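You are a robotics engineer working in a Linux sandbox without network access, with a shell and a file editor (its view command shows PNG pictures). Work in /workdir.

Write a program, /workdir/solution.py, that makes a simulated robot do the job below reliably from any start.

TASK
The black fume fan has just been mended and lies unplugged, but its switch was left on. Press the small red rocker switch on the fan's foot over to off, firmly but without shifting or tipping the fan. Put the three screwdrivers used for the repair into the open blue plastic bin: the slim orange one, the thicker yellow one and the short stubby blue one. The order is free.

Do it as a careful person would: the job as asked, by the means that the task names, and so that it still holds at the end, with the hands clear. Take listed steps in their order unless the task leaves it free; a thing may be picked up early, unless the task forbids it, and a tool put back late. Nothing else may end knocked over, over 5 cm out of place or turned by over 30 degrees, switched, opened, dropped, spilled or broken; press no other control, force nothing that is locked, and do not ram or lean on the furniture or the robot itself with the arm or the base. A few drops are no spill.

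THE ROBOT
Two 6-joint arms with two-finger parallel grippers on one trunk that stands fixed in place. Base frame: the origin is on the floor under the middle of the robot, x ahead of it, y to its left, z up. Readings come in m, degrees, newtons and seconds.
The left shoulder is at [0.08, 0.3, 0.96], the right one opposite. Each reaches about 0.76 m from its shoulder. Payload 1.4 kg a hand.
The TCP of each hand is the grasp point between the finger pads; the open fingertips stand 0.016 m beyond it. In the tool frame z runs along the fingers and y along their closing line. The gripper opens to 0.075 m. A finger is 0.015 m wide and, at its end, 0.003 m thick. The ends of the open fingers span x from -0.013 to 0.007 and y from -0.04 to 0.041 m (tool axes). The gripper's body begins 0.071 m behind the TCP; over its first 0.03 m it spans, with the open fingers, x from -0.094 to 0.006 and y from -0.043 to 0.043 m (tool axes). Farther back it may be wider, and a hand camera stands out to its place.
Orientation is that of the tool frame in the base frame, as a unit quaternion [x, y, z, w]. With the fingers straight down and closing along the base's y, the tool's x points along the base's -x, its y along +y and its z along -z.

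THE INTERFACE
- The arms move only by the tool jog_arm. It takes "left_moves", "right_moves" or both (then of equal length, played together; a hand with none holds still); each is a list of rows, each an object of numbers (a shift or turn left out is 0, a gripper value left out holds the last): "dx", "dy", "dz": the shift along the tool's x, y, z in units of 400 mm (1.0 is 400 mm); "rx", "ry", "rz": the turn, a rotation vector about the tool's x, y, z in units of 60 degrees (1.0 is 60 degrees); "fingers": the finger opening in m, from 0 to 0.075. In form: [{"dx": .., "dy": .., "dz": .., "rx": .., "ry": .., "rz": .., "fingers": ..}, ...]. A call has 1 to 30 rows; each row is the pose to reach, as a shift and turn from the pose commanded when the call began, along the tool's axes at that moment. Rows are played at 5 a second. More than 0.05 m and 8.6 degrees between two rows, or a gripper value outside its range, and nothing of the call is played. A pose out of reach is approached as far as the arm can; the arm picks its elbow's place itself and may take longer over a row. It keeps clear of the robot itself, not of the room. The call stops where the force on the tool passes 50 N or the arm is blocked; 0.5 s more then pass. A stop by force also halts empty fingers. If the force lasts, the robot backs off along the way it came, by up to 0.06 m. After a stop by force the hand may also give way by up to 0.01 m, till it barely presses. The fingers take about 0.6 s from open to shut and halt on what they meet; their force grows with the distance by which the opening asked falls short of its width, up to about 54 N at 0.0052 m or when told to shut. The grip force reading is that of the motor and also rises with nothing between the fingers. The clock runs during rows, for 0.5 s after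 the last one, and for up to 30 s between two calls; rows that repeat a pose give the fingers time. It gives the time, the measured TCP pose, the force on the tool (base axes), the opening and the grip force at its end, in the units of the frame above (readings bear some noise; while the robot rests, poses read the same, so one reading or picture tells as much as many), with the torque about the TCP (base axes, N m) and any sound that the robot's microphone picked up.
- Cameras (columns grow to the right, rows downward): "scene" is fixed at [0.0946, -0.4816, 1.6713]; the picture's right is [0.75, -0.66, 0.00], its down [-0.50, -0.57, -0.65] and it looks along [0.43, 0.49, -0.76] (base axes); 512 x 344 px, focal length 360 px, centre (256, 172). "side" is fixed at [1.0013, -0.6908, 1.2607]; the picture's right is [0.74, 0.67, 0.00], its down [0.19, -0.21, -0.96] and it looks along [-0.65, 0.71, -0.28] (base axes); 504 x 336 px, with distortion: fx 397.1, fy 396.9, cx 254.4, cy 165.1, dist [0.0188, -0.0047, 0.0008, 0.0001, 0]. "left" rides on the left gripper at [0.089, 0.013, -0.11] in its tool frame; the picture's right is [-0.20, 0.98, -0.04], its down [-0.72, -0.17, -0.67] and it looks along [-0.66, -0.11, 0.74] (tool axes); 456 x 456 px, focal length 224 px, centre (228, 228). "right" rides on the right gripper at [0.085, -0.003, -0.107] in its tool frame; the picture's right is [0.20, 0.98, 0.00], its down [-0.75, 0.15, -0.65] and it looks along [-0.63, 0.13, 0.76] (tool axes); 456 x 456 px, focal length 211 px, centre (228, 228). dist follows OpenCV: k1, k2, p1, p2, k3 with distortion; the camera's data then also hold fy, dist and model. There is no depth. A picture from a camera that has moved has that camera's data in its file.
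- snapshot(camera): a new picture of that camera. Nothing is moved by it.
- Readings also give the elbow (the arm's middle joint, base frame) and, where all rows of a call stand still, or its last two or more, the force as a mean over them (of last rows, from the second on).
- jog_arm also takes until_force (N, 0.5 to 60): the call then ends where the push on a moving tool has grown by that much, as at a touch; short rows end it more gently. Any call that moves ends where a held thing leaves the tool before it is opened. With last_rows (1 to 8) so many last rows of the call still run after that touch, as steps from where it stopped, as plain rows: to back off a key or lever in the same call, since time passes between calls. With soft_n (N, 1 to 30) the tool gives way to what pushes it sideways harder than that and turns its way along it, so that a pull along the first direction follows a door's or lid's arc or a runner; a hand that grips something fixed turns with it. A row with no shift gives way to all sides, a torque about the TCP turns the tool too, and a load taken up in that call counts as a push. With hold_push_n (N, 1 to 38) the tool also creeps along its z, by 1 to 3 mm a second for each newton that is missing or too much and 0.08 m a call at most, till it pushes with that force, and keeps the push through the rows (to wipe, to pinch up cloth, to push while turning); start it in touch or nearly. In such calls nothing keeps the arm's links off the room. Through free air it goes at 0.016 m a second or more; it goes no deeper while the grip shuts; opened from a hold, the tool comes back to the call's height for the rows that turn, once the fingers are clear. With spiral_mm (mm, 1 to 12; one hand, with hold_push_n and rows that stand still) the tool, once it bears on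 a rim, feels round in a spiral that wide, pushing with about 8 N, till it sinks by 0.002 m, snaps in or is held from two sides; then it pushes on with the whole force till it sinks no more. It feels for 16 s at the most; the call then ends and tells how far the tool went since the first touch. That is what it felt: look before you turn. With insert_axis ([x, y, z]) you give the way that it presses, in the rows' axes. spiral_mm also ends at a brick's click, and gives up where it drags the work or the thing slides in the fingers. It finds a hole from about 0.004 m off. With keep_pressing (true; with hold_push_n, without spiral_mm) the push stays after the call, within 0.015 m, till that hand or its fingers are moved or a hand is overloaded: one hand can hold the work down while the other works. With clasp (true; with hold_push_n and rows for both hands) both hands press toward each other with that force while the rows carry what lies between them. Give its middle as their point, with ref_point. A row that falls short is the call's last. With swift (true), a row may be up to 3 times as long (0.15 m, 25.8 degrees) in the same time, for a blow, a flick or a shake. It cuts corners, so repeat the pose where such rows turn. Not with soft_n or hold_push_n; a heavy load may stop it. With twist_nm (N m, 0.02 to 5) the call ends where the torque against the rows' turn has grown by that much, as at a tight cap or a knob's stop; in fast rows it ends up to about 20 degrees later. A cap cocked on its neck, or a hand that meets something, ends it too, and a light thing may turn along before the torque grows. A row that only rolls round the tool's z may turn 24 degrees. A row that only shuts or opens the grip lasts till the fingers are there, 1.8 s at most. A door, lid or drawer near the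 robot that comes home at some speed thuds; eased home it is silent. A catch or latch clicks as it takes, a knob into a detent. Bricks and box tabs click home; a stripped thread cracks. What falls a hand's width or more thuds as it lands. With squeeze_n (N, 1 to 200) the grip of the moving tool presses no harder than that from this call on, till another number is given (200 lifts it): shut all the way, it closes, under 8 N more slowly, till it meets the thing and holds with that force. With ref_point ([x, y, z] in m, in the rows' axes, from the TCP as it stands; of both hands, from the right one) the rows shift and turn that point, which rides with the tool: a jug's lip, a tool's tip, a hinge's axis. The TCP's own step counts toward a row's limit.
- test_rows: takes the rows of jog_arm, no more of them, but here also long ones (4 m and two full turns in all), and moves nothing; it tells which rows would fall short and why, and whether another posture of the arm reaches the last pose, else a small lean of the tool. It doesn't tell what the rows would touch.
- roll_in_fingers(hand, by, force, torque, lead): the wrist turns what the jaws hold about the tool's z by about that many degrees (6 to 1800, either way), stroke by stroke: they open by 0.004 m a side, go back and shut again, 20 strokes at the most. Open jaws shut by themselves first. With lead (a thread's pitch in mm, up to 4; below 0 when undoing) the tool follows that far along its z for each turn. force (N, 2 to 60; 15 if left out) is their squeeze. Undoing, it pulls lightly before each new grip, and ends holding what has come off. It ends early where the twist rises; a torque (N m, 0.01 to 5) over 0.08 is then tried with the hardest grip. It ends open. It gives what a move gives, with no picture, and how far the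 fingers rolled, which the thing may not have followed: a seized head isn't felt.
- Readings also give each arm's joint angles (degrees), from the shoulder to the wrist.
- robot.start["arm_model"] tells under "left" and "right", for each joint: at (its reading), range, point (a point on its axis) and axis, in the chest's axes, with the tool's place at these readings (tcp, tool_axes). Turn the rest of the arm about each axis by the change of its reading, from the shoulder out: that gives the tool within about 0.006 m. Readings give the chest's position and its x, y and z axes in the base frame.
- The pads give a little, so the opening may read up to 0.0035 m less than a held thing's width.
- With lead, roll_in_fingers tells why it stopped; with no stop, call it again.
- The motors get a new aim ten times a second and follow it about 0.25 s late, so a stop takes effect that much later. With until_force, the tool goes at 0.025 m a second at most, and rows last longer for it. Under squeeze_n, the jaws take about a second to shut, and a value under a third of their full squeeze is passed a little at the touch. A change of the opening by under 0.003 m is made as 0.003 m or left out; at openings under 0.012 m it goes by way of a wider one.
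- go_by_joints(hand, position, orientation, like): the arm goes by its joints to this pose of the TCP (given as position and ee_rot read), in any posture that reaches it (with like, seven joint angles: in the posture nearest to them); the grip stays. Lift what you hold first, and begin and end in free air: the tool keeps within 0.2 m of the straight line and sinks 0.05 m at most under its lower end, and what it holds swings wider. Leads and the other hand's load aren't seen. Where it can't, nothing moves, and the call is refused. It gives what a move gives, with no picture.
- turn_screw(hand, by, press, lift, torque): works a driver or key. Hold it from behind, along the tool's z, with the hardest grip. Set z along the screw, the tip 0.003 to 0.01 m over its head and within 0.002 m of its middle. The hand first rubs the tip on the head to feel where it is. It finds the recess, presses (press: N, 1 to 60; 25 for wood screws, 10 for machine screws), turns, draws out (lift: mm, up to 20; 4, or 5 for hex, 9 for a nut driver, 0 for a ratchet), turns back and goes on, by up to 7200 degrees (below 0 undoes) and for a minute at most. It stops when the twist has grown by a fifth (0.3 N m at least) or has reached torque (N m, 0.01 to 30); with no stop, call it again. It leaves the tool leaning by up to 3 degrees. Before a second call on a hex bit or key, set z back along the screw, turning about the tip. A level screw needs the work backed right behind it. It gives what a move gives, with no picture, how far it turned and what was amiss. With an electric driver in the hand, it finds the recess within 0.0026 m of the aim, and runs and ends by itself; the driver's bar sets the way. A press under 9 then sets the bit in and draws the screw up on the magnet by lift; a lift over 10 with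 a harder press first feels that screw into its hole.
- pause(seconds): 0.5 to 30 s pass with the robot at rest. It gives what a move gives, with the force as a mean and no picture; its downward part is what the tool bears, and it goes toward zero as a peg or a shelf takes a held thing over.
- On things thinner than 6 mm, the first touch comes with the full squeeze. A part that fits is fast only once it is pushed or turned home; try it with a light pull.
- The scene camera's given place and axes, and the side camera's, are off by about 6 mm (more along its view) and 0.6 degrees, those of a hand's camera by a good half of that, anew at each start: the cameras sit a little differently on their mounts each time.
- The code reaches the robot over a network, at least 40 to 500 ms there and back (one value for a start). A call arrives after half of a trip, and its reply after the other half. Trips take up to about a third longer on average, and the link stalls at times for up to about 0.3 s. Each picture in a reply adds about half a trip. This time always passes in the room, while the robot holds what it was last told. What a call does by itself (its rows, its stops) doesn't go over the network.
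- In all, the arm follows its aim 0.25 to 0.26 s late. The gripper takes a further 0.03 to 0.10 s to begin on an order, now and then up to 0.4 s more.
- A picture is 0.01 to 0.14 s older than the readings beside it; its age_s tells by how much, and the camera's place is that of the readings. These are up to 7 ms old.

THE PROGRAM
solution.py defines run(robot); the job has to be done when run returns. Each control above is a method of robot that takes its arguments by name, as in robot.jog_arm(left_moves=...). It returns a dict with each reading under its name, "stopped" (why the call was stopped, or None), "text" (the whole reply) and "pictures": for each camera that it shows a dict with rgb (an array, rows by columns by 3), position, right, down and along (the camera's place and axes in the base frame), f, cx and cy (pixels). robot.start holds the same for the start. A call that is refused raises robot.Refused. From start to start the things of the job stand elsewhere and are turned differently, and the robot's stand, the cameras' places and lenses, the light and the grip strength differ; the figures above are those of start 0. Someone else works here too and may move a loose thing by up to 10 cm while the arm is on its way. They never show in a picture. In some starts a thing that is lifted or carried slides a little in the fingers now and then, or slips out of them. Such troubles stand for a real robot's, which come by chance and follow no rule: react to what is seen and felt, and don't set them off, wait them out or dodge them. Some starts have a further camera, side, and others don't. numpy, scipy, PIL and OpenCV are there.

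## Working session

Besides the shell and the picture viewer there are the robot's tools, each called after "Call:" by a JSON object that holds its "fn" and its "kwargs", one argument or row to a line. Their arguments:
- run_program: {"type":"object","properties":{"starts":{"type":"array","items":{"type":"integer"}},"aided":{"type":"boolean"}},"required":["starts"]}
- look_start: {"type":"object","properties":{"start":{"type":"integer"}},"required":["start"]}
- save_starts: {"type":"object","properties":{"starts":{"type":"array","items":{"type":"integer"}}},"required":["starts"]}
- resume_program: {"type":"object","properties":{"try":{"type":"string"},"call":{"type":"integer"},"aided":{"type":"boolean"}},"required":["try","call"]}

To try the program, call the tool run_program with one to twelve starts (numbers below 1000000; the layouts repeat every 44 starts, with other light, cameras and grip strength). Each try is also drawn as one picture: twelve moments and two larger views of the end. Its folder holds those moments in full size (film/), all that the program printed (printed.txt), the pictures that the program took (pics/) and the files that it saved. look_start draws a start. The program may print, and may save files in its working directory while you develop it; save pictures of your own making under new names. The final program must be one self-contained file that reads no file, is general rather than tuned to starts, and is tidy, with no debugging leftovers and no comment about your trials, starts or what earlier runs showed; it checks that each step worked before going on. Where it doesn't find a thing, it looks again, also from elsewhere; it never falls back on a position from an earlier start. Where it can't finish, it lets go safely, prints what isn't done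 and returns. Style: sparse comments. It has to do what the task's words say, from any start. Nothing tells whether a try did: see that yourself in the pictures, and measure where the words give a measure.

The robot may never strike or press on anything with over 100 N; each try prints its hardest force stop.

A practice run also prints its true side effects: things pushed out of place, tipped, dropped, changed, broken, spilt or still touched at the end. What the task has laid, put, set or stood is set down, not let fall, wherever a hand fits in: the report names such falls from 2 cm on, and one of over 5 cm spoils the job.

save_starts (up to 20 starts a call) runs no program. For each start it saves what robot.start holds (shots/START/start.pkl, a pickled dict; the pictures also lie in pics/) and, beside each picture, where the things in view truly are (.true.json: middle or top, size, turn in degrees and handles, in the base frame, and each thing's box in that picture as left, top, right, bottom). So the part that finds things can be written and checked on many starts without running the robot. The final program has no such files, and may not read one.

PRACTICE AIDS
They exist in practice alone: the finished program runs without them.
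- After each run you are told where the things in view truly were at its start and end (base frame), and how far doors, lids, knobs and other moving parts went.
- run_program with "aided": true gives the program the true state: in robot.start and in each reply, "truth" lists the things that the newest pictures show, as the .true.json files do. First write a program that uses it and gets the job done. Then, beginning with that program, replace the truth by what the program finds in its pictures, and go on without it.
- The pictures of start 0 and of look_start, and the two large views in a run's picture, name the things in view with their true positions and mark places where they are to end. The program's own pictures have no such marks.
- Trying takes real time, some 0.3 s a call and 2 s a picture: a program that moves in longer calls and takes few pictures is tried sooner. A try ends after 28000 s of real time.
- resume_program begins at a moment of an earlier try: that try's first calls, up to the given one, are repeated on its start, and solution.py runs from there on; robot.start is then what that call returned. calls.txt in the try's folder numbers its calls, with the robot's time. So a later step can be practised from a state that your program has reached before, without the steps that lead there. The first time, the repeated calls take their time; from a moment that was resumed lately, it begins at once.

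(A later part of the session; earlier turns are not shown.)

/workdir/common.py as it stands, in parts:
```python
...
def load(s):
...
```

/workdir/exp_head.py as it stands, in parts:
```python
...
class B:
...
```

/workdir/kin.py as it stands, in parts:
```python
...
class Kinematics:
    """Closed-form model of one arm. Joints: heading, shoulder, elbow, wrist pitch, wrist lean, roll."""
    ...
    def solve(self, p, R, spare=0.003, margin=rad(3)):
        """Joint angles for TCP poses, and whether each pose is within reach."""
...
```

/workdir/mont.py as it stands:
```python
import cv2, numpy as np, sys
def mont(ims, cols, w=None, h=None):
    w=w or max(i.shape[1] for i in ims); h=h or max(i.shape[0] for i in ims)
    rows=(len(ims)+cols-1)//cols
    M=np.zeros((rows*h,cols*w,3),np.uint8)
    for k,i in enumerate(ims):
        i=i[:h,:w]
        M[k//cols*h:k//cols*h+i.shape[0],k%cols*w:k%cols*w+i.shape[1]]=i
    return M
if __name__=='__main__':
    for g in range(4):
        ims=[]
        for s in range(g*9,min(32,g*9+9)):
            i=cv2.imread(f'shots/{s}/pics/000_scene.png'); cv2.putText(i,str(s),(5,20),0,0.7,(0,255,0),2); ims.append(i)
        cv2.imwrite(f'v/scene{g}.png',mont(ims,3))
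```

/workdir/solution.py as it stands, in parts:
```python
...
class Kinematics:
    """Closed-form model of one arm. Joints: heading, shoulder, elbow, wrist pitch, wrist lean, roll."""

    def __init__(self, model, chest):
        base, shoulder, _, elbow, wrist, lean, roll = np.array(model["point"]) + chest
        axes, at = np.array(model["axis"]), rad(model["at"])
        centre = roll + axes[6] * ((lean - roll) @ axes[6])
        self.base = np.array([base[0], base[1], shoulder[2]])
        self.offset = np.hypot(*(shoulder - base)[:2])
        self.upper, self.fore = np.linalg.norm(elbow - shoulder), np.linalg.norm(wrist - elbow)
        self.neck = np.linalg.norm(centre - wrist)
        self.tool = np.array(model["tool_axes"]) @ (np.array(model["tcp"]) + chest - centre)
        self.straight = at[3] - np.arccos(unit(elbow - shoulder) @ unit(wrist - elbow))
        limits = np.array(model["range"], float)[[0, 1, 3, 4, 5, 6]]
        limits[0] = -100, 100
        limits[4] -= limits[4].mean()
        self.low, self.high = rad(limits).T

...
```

```bash
cd /workdir; cat runs/*6_start3/out.txt;  python3 - <<'E'
from common import *
import cv2
from mont import mont
L=pickle.load(open(glob.glob('runs/*6_start3/log.pkl')[0],'rb'))
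ims=[list(r['pictures'].values())[0]['rgb'][::-1,::-1,::-1] for t,r in L if t in('grip','sw')]
M=mont([ims[i] for i in (0,1,2,3,4,5,6,7)],4)
cv2.imwrite('v/a.png',((M/255.)**0.7*255).astype('uint8'))
E
```

```text
step 0 [ 0.0011 -0.0014  0.0074] [-2.6, 0.3, 1.9] 12.0 [0.606, 0.204, 0.87] [('left_mean force', [-2.73, 0.66, 1.91]), ('right_mean force', [0.24, 0.53, -1.48])]
step 1 [ 0.0022 -0.0017  0.0052] [-0.8, 0.0, 3.0] 12.0 [0.606, 0.204, 0.87] [('left_mean force', [-0.8, -0.23, 2.21]), ('right_mean force', [0.65, 0.98, -1.26])]
step 2 [ 0.003  -0.0016  0.0014] [1.3, -1.0, 1.7] 12.0 [0.606, 0.204, 0.87] [('left_mean force', [-0.26, -0.54, 2.55]), ('right_mean force', [0.84, 0.99, -1.41])]
step 3 [ 0.0031 -0.0016  0.0002] [-1.4, -0.8, 2.3] 10.5 [0.606, 0.204, 0.87] [('left_mean force', [-0.43, -0.42, 3.88]), ('right_mean force', [0.87, 1.06, -1.46])]
step 4 [ 0.004  -0.0018 -0.0023] [-0.2, -0.2, 2.2] -12.0 [0.606, 0.204, 0.87] [('left_mean force', [-0.35, -0.19, 3.11]), ('right_mean force', [0.73, 0.83, -1.44]), ('heard', 'click')]
step 5 [ 0.0061 -0.0026 -0.0033] [-1.0, -0.1, 3.2] -12.0 [0.606, 0.204, 0.87] [('left_mean force', [-1.27, 0.56, 3.93]), ('right_mean force', [0.83, 1.23, -1.2])]
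step 6 [ 0.0064 -0.0026 -0.0038] [-1.6, -0.6, 5.4] -12.0 [0.606, 0.204, 0.87] [('left_mean force', [-1.53, -0.56, 6.1]), ('right_mean force', [0.76, 0.78, -1.66])]
step 7 [ 0.0064 -0.0027 -0.0042] [-2.8, -0.6, 8.0] -12.0 [0.606, 0.204, 0.87] [('left_mean force', [-3.0, 0.16, 8.29]), ('right_mean force', [0.49, 0.77, -1.69])]
step 8 [ 0.0072 -0.0029 -0.0044] [-3.2, -0.3, 8.3] -12.0 [0.607, 0.204, 0.87] [('left_mean force', [-3.75, 0.2, 8.0]), ('right_mean force', [0.6, 0.89, -1.22])]
step 9 [ 0.0087 -0.0033 -0.0047] [-4.3, 0.4, 8.9] -12.0 [0.608, 0.204, 0.87] [('left_mean force', [-5.11, 0.45, 8.64]), ('right_mean force', [0.82, 0.91, -1.55])]
step 10 [ 0.0112 -0.0039 -0.0053] [-6.4, 0.4, 8.7] -12.0 [0.609, 0.204, 0.87] [('left_mean force', [-6.15, 0.95, 9.89]), ('right_mean force', [0.78, 0.55, -1.11])]
step 11 [ 0.0133 -0.005  -0.0058] [-6.1, 0.2, 10.0] -12.0 [0.611, 0.204, 0.87] [('left_mean force', [-5.16, 0.13, 10.02]), ('right_mean force', [0.59, 0.78, -1.4])]
```

View /workdir/v/a.png

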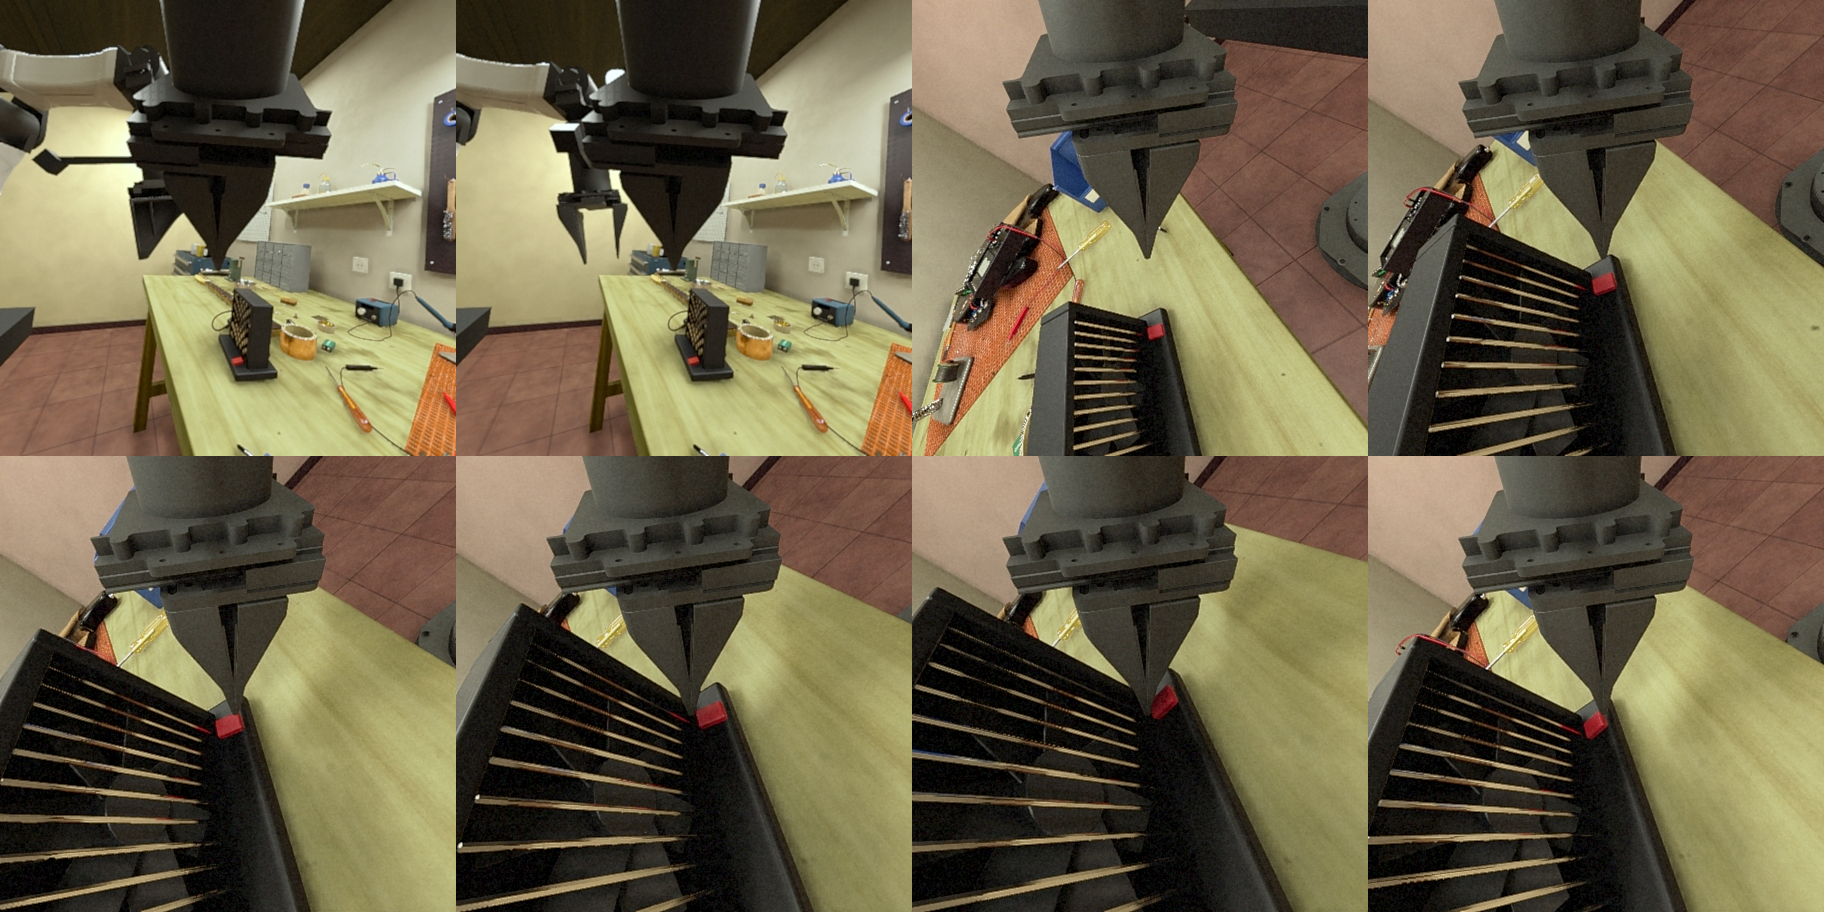

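```bash
cd /workdir; python3 - <<'E'
from common import *
from kin import *
import cv2
from mont import mont
np.set_printoptions(precision=2,suppress=True,linewidth=200)
L=pickle.load(open(glob.glob('runs/*6_start3/log.pkl')[0],'rb'))
st=L[0][1]; K=Kinematics(st['arm_model']['left'],np.array(st['chest position']))
idx=[i for i,(t,r) in enumerate(L) if t=='sw']
def pose(r): return np.array(r['left_position']),Ro.from_quat(r['left_ee_rot']).as_matrix()
p0,R0=pose(L[idx[3]][1])
A=[];B=[]
for k in range(1,13):
    r=L[idx[3]+k][1]; p,R=pose(r); q,_=K.solve(p,R); qc,_=K.solve(p0-[0,0,.004*k],R0)
    J=np.array([np.r_[K.pose(q+1e-5*e)[0]-p,Ro.from_matrix(K.pose(q+1e-5*e)[1]@R.T).as_rotvec()]/1e-5 for e in np.eye(6)])
    tau=-J@np.r_[r['left_mean force'],r['left_torque']]
    A.append(qc-q);B.append(tau)
    if k%2==0: print(np.degrees(qc-q),tau)
A=np.array(A);B=np.array(B)
print([np.polyfit(A[:,j],B[:,j],1)[0].round(1) for j in range(6)])
ims=[list(r['pictures'].values())[0]['rgb'][::-1,::-1,::-1] for t,r in L if t in('grip','sw')]
z=lambda i,x,y,s:cv2.resize(ims[i][y-s:y+s,x-s:x+s],(480,480),interpolation=cv2.INTER_CUBIC)
M=mont([z(0,110,190,90),z(1,135,200,80),z(4,232,270,35),z(7,230,270,35)],4)
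cv2.imwrite('v/a.png',((M/255.)**0.6*255).astype('uint8'))
E
```

```text
[-0.    0.09  0.61 -0.59 -0.03  0.08] [ 0.21  0.94  0.46  0.07  0.09 -0.04]
[-0.06  0.41  0.73 -0.77 -0.08  0.02] [ 0.29  1.93  1.27  0.47  0.12 -0.11]
[-0.07  0.71  0.87 -0.32 -0.04 -0.09] [-0.12  1.73  0.81  0.18  0.27 -0.06]
[ 0.01  1.64  0.89 -0.87  0.23  0.03] [ 0.5   3.84  1.92  0.57  0.2  -0.19]
[ 0.09  2.41  0.94 -0.82  0.6  -0.01] [ 0.51  3.69  1.28  0.17  0.31 -0.04]
[ 0.16  2.87  0.95  0.24  0.9  -0.02] [ 0.67  4.6   1.97  0.6   0.38 -0.09]
[np.float64(107.5), np.float64(72.9), np.float64(170.1), np.float64(-1.0), np.float64(18.5), np.float64(-3.4)]
```

View /workdir/v/a.png

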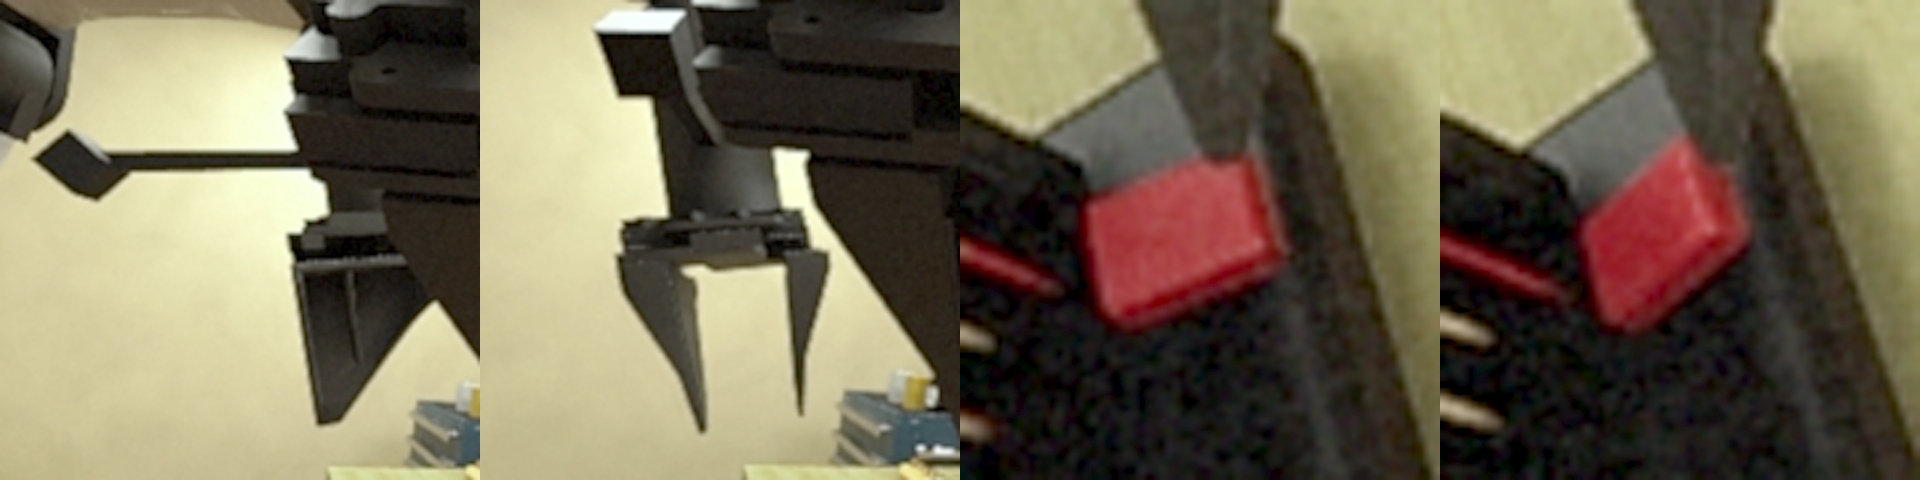

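```bash
cd /workdir; mkdir -p src; cat > src/a_geometry.py <<'E'
"""Switch the fume fan off and put the three screwdrivers into the blue bin."""
import copy
from dataclasses import dataclass, field
from itertools import combinations, product

import cv2
import numpy as np
from scipy import ndimage
from scipy.optimize import least_squares
from scipy.spatial.transform import Rotation as Rot

rad = np.radians
UP = np.array([0.0, 0.0, 1.0])


class Failed(Exception):
    """A step could not be carried out."""


# ---------------------------------------------------------------- geometry

def norm(v):
    return np.linalg.norm(v, axis=-1)


def unit(v):
    v = np.asarray(v, float)
    return v / np.maximum(norm(v), 1e-12)[..., None]


def wrap(angle):
    return (angle + np.pi) % (2 * np.pi) - np.pi


def level(angle):
    """Horizontal unit vector with this heading."""
    angle = np.asarray(angle, float)
    return np.stack([np.cos(angle), np.sin(angle), 0 * angle], -1)


def bearing(v):
    return np.arctan2(v[..., 1], v[..., 0])


def grid(*axes):
    return np.stack(np.meshgrid(*axes, indexing="ij"), -1).reshape(-1, len(axes)).astype(float)


def turn(axis, angle):
    angle = np.asarray(angle, float)
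    i, j = (axis + 1) % 3, (axis + 2) % 3
    R = np.zeros(angle.shape + (3, 3))
    R[..., axis, axis] = 1
    R[..., i, i] = R[..., j, j] = np.cos(angle)
    R[..., j, i] = np.sin(angle)
    R[..., i, j] = -np.sin(angle)
    return R


def tool_frame(heading, pitch=0.0, lean=0.0):
    """Fingers down with the camera behind them, then pitched forward and leant to the left."""
    return turn(2, heading) @ turn(0, lean) @ turn(1, np.pi - np.asarray(pitch))


def carried(p, R, points):
    """Tool-frame points in the base frame, for one pose or many."""
    return p[..., None, :] + points @ np.swapaxes(R, -1, -2)


@dataclass
class Box:
    """An upright box: the middle of its underside, its heading and its length, width and height."""
    foot: np.ndarray
    yaw: float
    size: np.ndarray

    def point(self, shares):
        return self.foot + (np.asarray(shares) * self.size) @ turn(2, self.yaw).T

    def corners(self):
        return self.point(grid((-0.5, 0.5), (-0.5, 0.5), (0, 1)))

    def local(self, points):
        return (points - self.foot) @ turn(2, self.yaw)

    def distance(self, points):
        half = np.asarray(self.size) / 2
        d = np.abs(self.local(points) - UP * half[2]) - half
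        return norm(np.maximum(d, 0)) + np.minimum(d.max(-1), 0)


class Kinematics:
    """Closed-form model of one arm. Joints: heading, shoulder, elbow, wrist pitch, wrist lean, roll."""

    def __init__(self, model, chest):
        base, shoulder, _, elbow, wrist, lean, roll = np.array(model["point"]) + chest
        axes, at = np.array(model["axis"]), rad(model["at"])
        centre = roll + axes[6] * ((lean - roll) @ axes[6])
        self.base = np.array([base[0], base[1], shoulder[2]])
        self.offset = np.hypot(*(shoulder - base)[:2])
        self.upper, self.fore, self.neck = norm(elbow - shoulder), norm(wrist - elbow), norm(centre - wrist)
        self.tool = np.array(model["tool_axes"]) @ (np.array(model["tcp"]) + chest - centre)
        self.straight = at[3] - np.arccos(unit(elbow - shoulder) @ unit(wrist - elbow))
        limits = np.array(model["range"], float)[[0, 1, 3, 4, 5, 6]]
        limits[0] = -100, 100
        limits[4] -= limits[4].mean()
        self.low, self.high = rad(limits).T
        self.errors = np.zeros(7)  # offsets of the six joints, and the hand's droop at the wrist

    def with_errors(self, errors):
        other = copy.copy(self)
        other.errors = np.array(errors)
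        return other

    def chain(self, q):
        """Elbow, wrist, TCP and tool axes at these joint readings."""
        q = q + self.errors[:6]
        out = level(q[..., 0])

        def link(length, slope):
            return length * (out * np.sin(slope)[..., None] + UP * np.cos(slope)[..., None])

        slope = q[..., 1:4].sum(-1)
        elbow = self.base + self.offset * out + link(self.upper, q[..., 1])
        wrist = elbow + link(self.fore, q[..., 1] + q[..., 2] - self.straight)
        R = turn(2, q[..., 0]) @ turn(1, slope + self.errors[6]) @ turn(0, q[..., 4]) @ turn(2, q[..., 5])
        return elbow, wrist, wrist + link(self.neck, slope) + R @ self.tool, R

    def pose(self, q):
        return self.chain(q)[2:]

    def solve(self, p, R, spare=0.003, margin=rad(3)):
        """Joint readings for TCP poses, and whether each pose is within reach."""
        w = p - R @ self.tool - self.base
        heading = bearing(w)
        M = turn(2, -heading) @ R
        slope = np.arctan2(M[..., 0, 2], M[..., 2, 2]) % (2 * np.pi) - self.errors[6]
        r = norm(w[..., :2]) - self.offset - self.neck * np.sin(slope)
        z = w[..., 2] - self.neck * np.cos(slope)
        span = np.hypot(r, z)
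        cosine = (span ** 2 - self.upper ** 2 - self.fore ** 2) / (2 * self.upper * self.fore)
        bend = np.arccos(np.clip(cosine, -1, 1))
        shoulder = np.arctan2(r, z) - np.arctan2(self.fore * np.sin(bend), self.upper + self.fore * np.cos(bend))
        elbow = bend + self.straight
        lean, roll = np.arcsin(np.clip(-M[..., 1, 2], -1, 1)), np.arctan2(M[..., 1, 0], M[..., 1, 1])
        q = np.stack([heading, shoulder, elbow, slope - shoulder - elbow, lean, roll], -1) - self.errors[:6]
        inside = ((q > self.low + margin) & (q < self.high - margin)).all(-1)
        return q, inside & (span < self.upper + self.fore - spare)
E
cat > exp_head.py <<'E'
import pickle
D=np.radians
np.set_printoptions(precision=4,suppress=True,linewidth=200)
class B:
    def __init__(s,robot):
        s.r=robot; s.s=dict(robot.start); s.log=[('start',robot.start)]
        s.K={h:Kinematics(robot.start['arm_model'][h],np.array(robot.start['chest position'])) for h in('left','right')}
        s.cmd={h:s.pose(h) for h in s.K}
    def up(s,tag,r):
        s.s.update(r); s.log.append((tag,dict(s.s,cmd=dict(s.cmd)))); return r
    def pose(s,h):
        return np.array(s.s[h+'_position']),Rot.from_quat(s.s[h+'_ee_rot']).as_matrix()
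    def rows(s,h,P,Rs,fingers=None):
        p0,R0=s.cmd[h]; out=[]
        for p,R in zip(P,Rs):
            o=dict(zip(('dx','dy','dz','rx','ry','rz'),map(float,np.r_[R0.T@(p-p0)/.4,Rot.from_matrix(R0.T@R).as_rotvec(degrees=True)/60])))
            if fingers is not None: o['fingers']=fingers
            out.append(o)
        s.cmd[h]=(p,R)
        return out
    def go(s,h,p,R,fingers=None,step=0.03,**kw):
        p0,R0=s.cmd[h]; p=np.array(p); w=Rot.from_matrix(R0.T@R).as_rotvec()
        n=min(30,max(1,int(np.ceil(max(np.linalg.norm(p-p0)/step,np.linalg.norm(w)/D(7))))))
        a=np.arange(1,n+1)[:,None]/n
        return s.up('go',s.r.jog_arm(**{h+'_moves':s.rows(h,p0+a*(p-p0),R0@Rot.from_rotvec(a*w).as_matrix(),fingers)},**kw))
    def gj(s,fingers=None,**tg):
        Q={}
        for h,(p,R) in tg.items():
            K=s.K[h]; q0,_=K.solve(*s.cmd[h]); q1,ok=K.solve(np.array(p),R); Q[h]=(q0,q1)
            if not ok: print('unreachable',p); return None
        for n in range(2,29):
            PP={h:s.K[h].pose(np.r_[np.linspace(*Q[h],n+1),[Q[h][1]]*2]) for h in Q}
            if all(np.linalg.norm(np.diff(P,axis=0),axis=1).max()<.035 and Rot.from_matrix(Rs[:-1].transpose(0,2,1)@Rs[1:]).magnitude().max()<D(7.5) for P,Rs in PP.values()): break
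        o=s.up('go',s.r.jog_arm(**{h+'_moves':s.rows(h,P[1:],Rs[1:],fingers) for h,(P,Rs) in PP.items()}))
        if 'short' in o['text'] or o['stopped']: print([l for l in o['text'].split('\n') if 'short' in l or 'stop' in l])
        return o
    def snap(s,c,tag=None):
        return s.up(tag or 'snap',s.r.snapshot(camera=c))
    def save(s):
        pickle.dump(s.log,open('log.pkl','wb'))
E
cat src/a_geometry.py exp_head.py > solution.py; cat >> solution.py <<'E'
def P(s,x,y,z,hd,pt,ln=0): return [x,s*y,z],tool_frame(D(s*hd),D(pt),D(s*ln))
PARK=(.27,.36,1.09,0,24); A=(.40,.28,1.12,-10,29); M=(.36,.08,1.12,-10,29); F=(.45,0.0,1.11,-20,37,-14); RL=(.46,.16,1.11,-100,10,33)
def run(robot):
    b=B(robot)
    try:
        b.gj(left=P(1,*PARK),right=P(-1,*PARK),fingers=0)
        for c in robot.start['pictures']: b.snap(c)
        b.gj(left=P(1,*A),right=P(-1,*M)); b.snap('left'); b.snap('right')
        b.gj(right=P(-1,*F)); b.snap('right')
        b.gj(right=P(-1,*RL)); b.snap('right')
        b.gj(left=P(1,*M),right=P(-1,*A)); b.snap('left'); b.snap('right')
        b.gj(left=P(1,*F)); b.snap('left')
        b.gj(left=P(1,*RL)); b.snap('left')
    finally:
        b.save()
E
python3 - <<'E'
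from solution import *
from common import load
d,T=load(0); K=Kinematics(d['arm_model']['left'],np.array(d['chest position']))
for p in (PARK,A,M,F,RL):
    q,ok=K.solve(*map(np.array,P(1,*p))); print(np.degrees(q).round(),ok)
for s in (2,25,1,28): d,T=load(s); print(d['left_ee_rot'],d['right_ee_rot'],d['left_joint angles'])
E
```

```text
[ 18. -18.  94.  81.   7.  17.] True
[-2.  6. 67. 78.  4.  7.] True
[-39.  16.  54.  84. -14. -26.] True
[-35.  33.  38.  71.   2. -21.] True
[-24.   9.  73.  64.   2.  78.] True
[0.002, 1.0, 0.001, 0.003] [-0.001, 1.0, -0.001, 0.003] [39.9, 8.9, 0.0, 84.2, 86.8, 90.3, 39.7]
[0.004, 1.0, 0.0, -0.001] [0.003, 1.0, 0.001, 0.003] [0.3, 4.8, 0.0, 87.8, 87.5, 90.0, -0.2]
[-0.001, 1.0, 0.009, 0.002] [-0.005, 1.0, -0.004, 0.004] [-42.2, 27.3, 0.0, 91.4, 60.5, 90.6, -42.1]
[0.003, 1.0, 0.0, 0.001] [-0.006, 1.0, -0.004, 0.002] [0.0, 26.7, 0.0, 93.3, 59.9, 90.0, -0.3]
```

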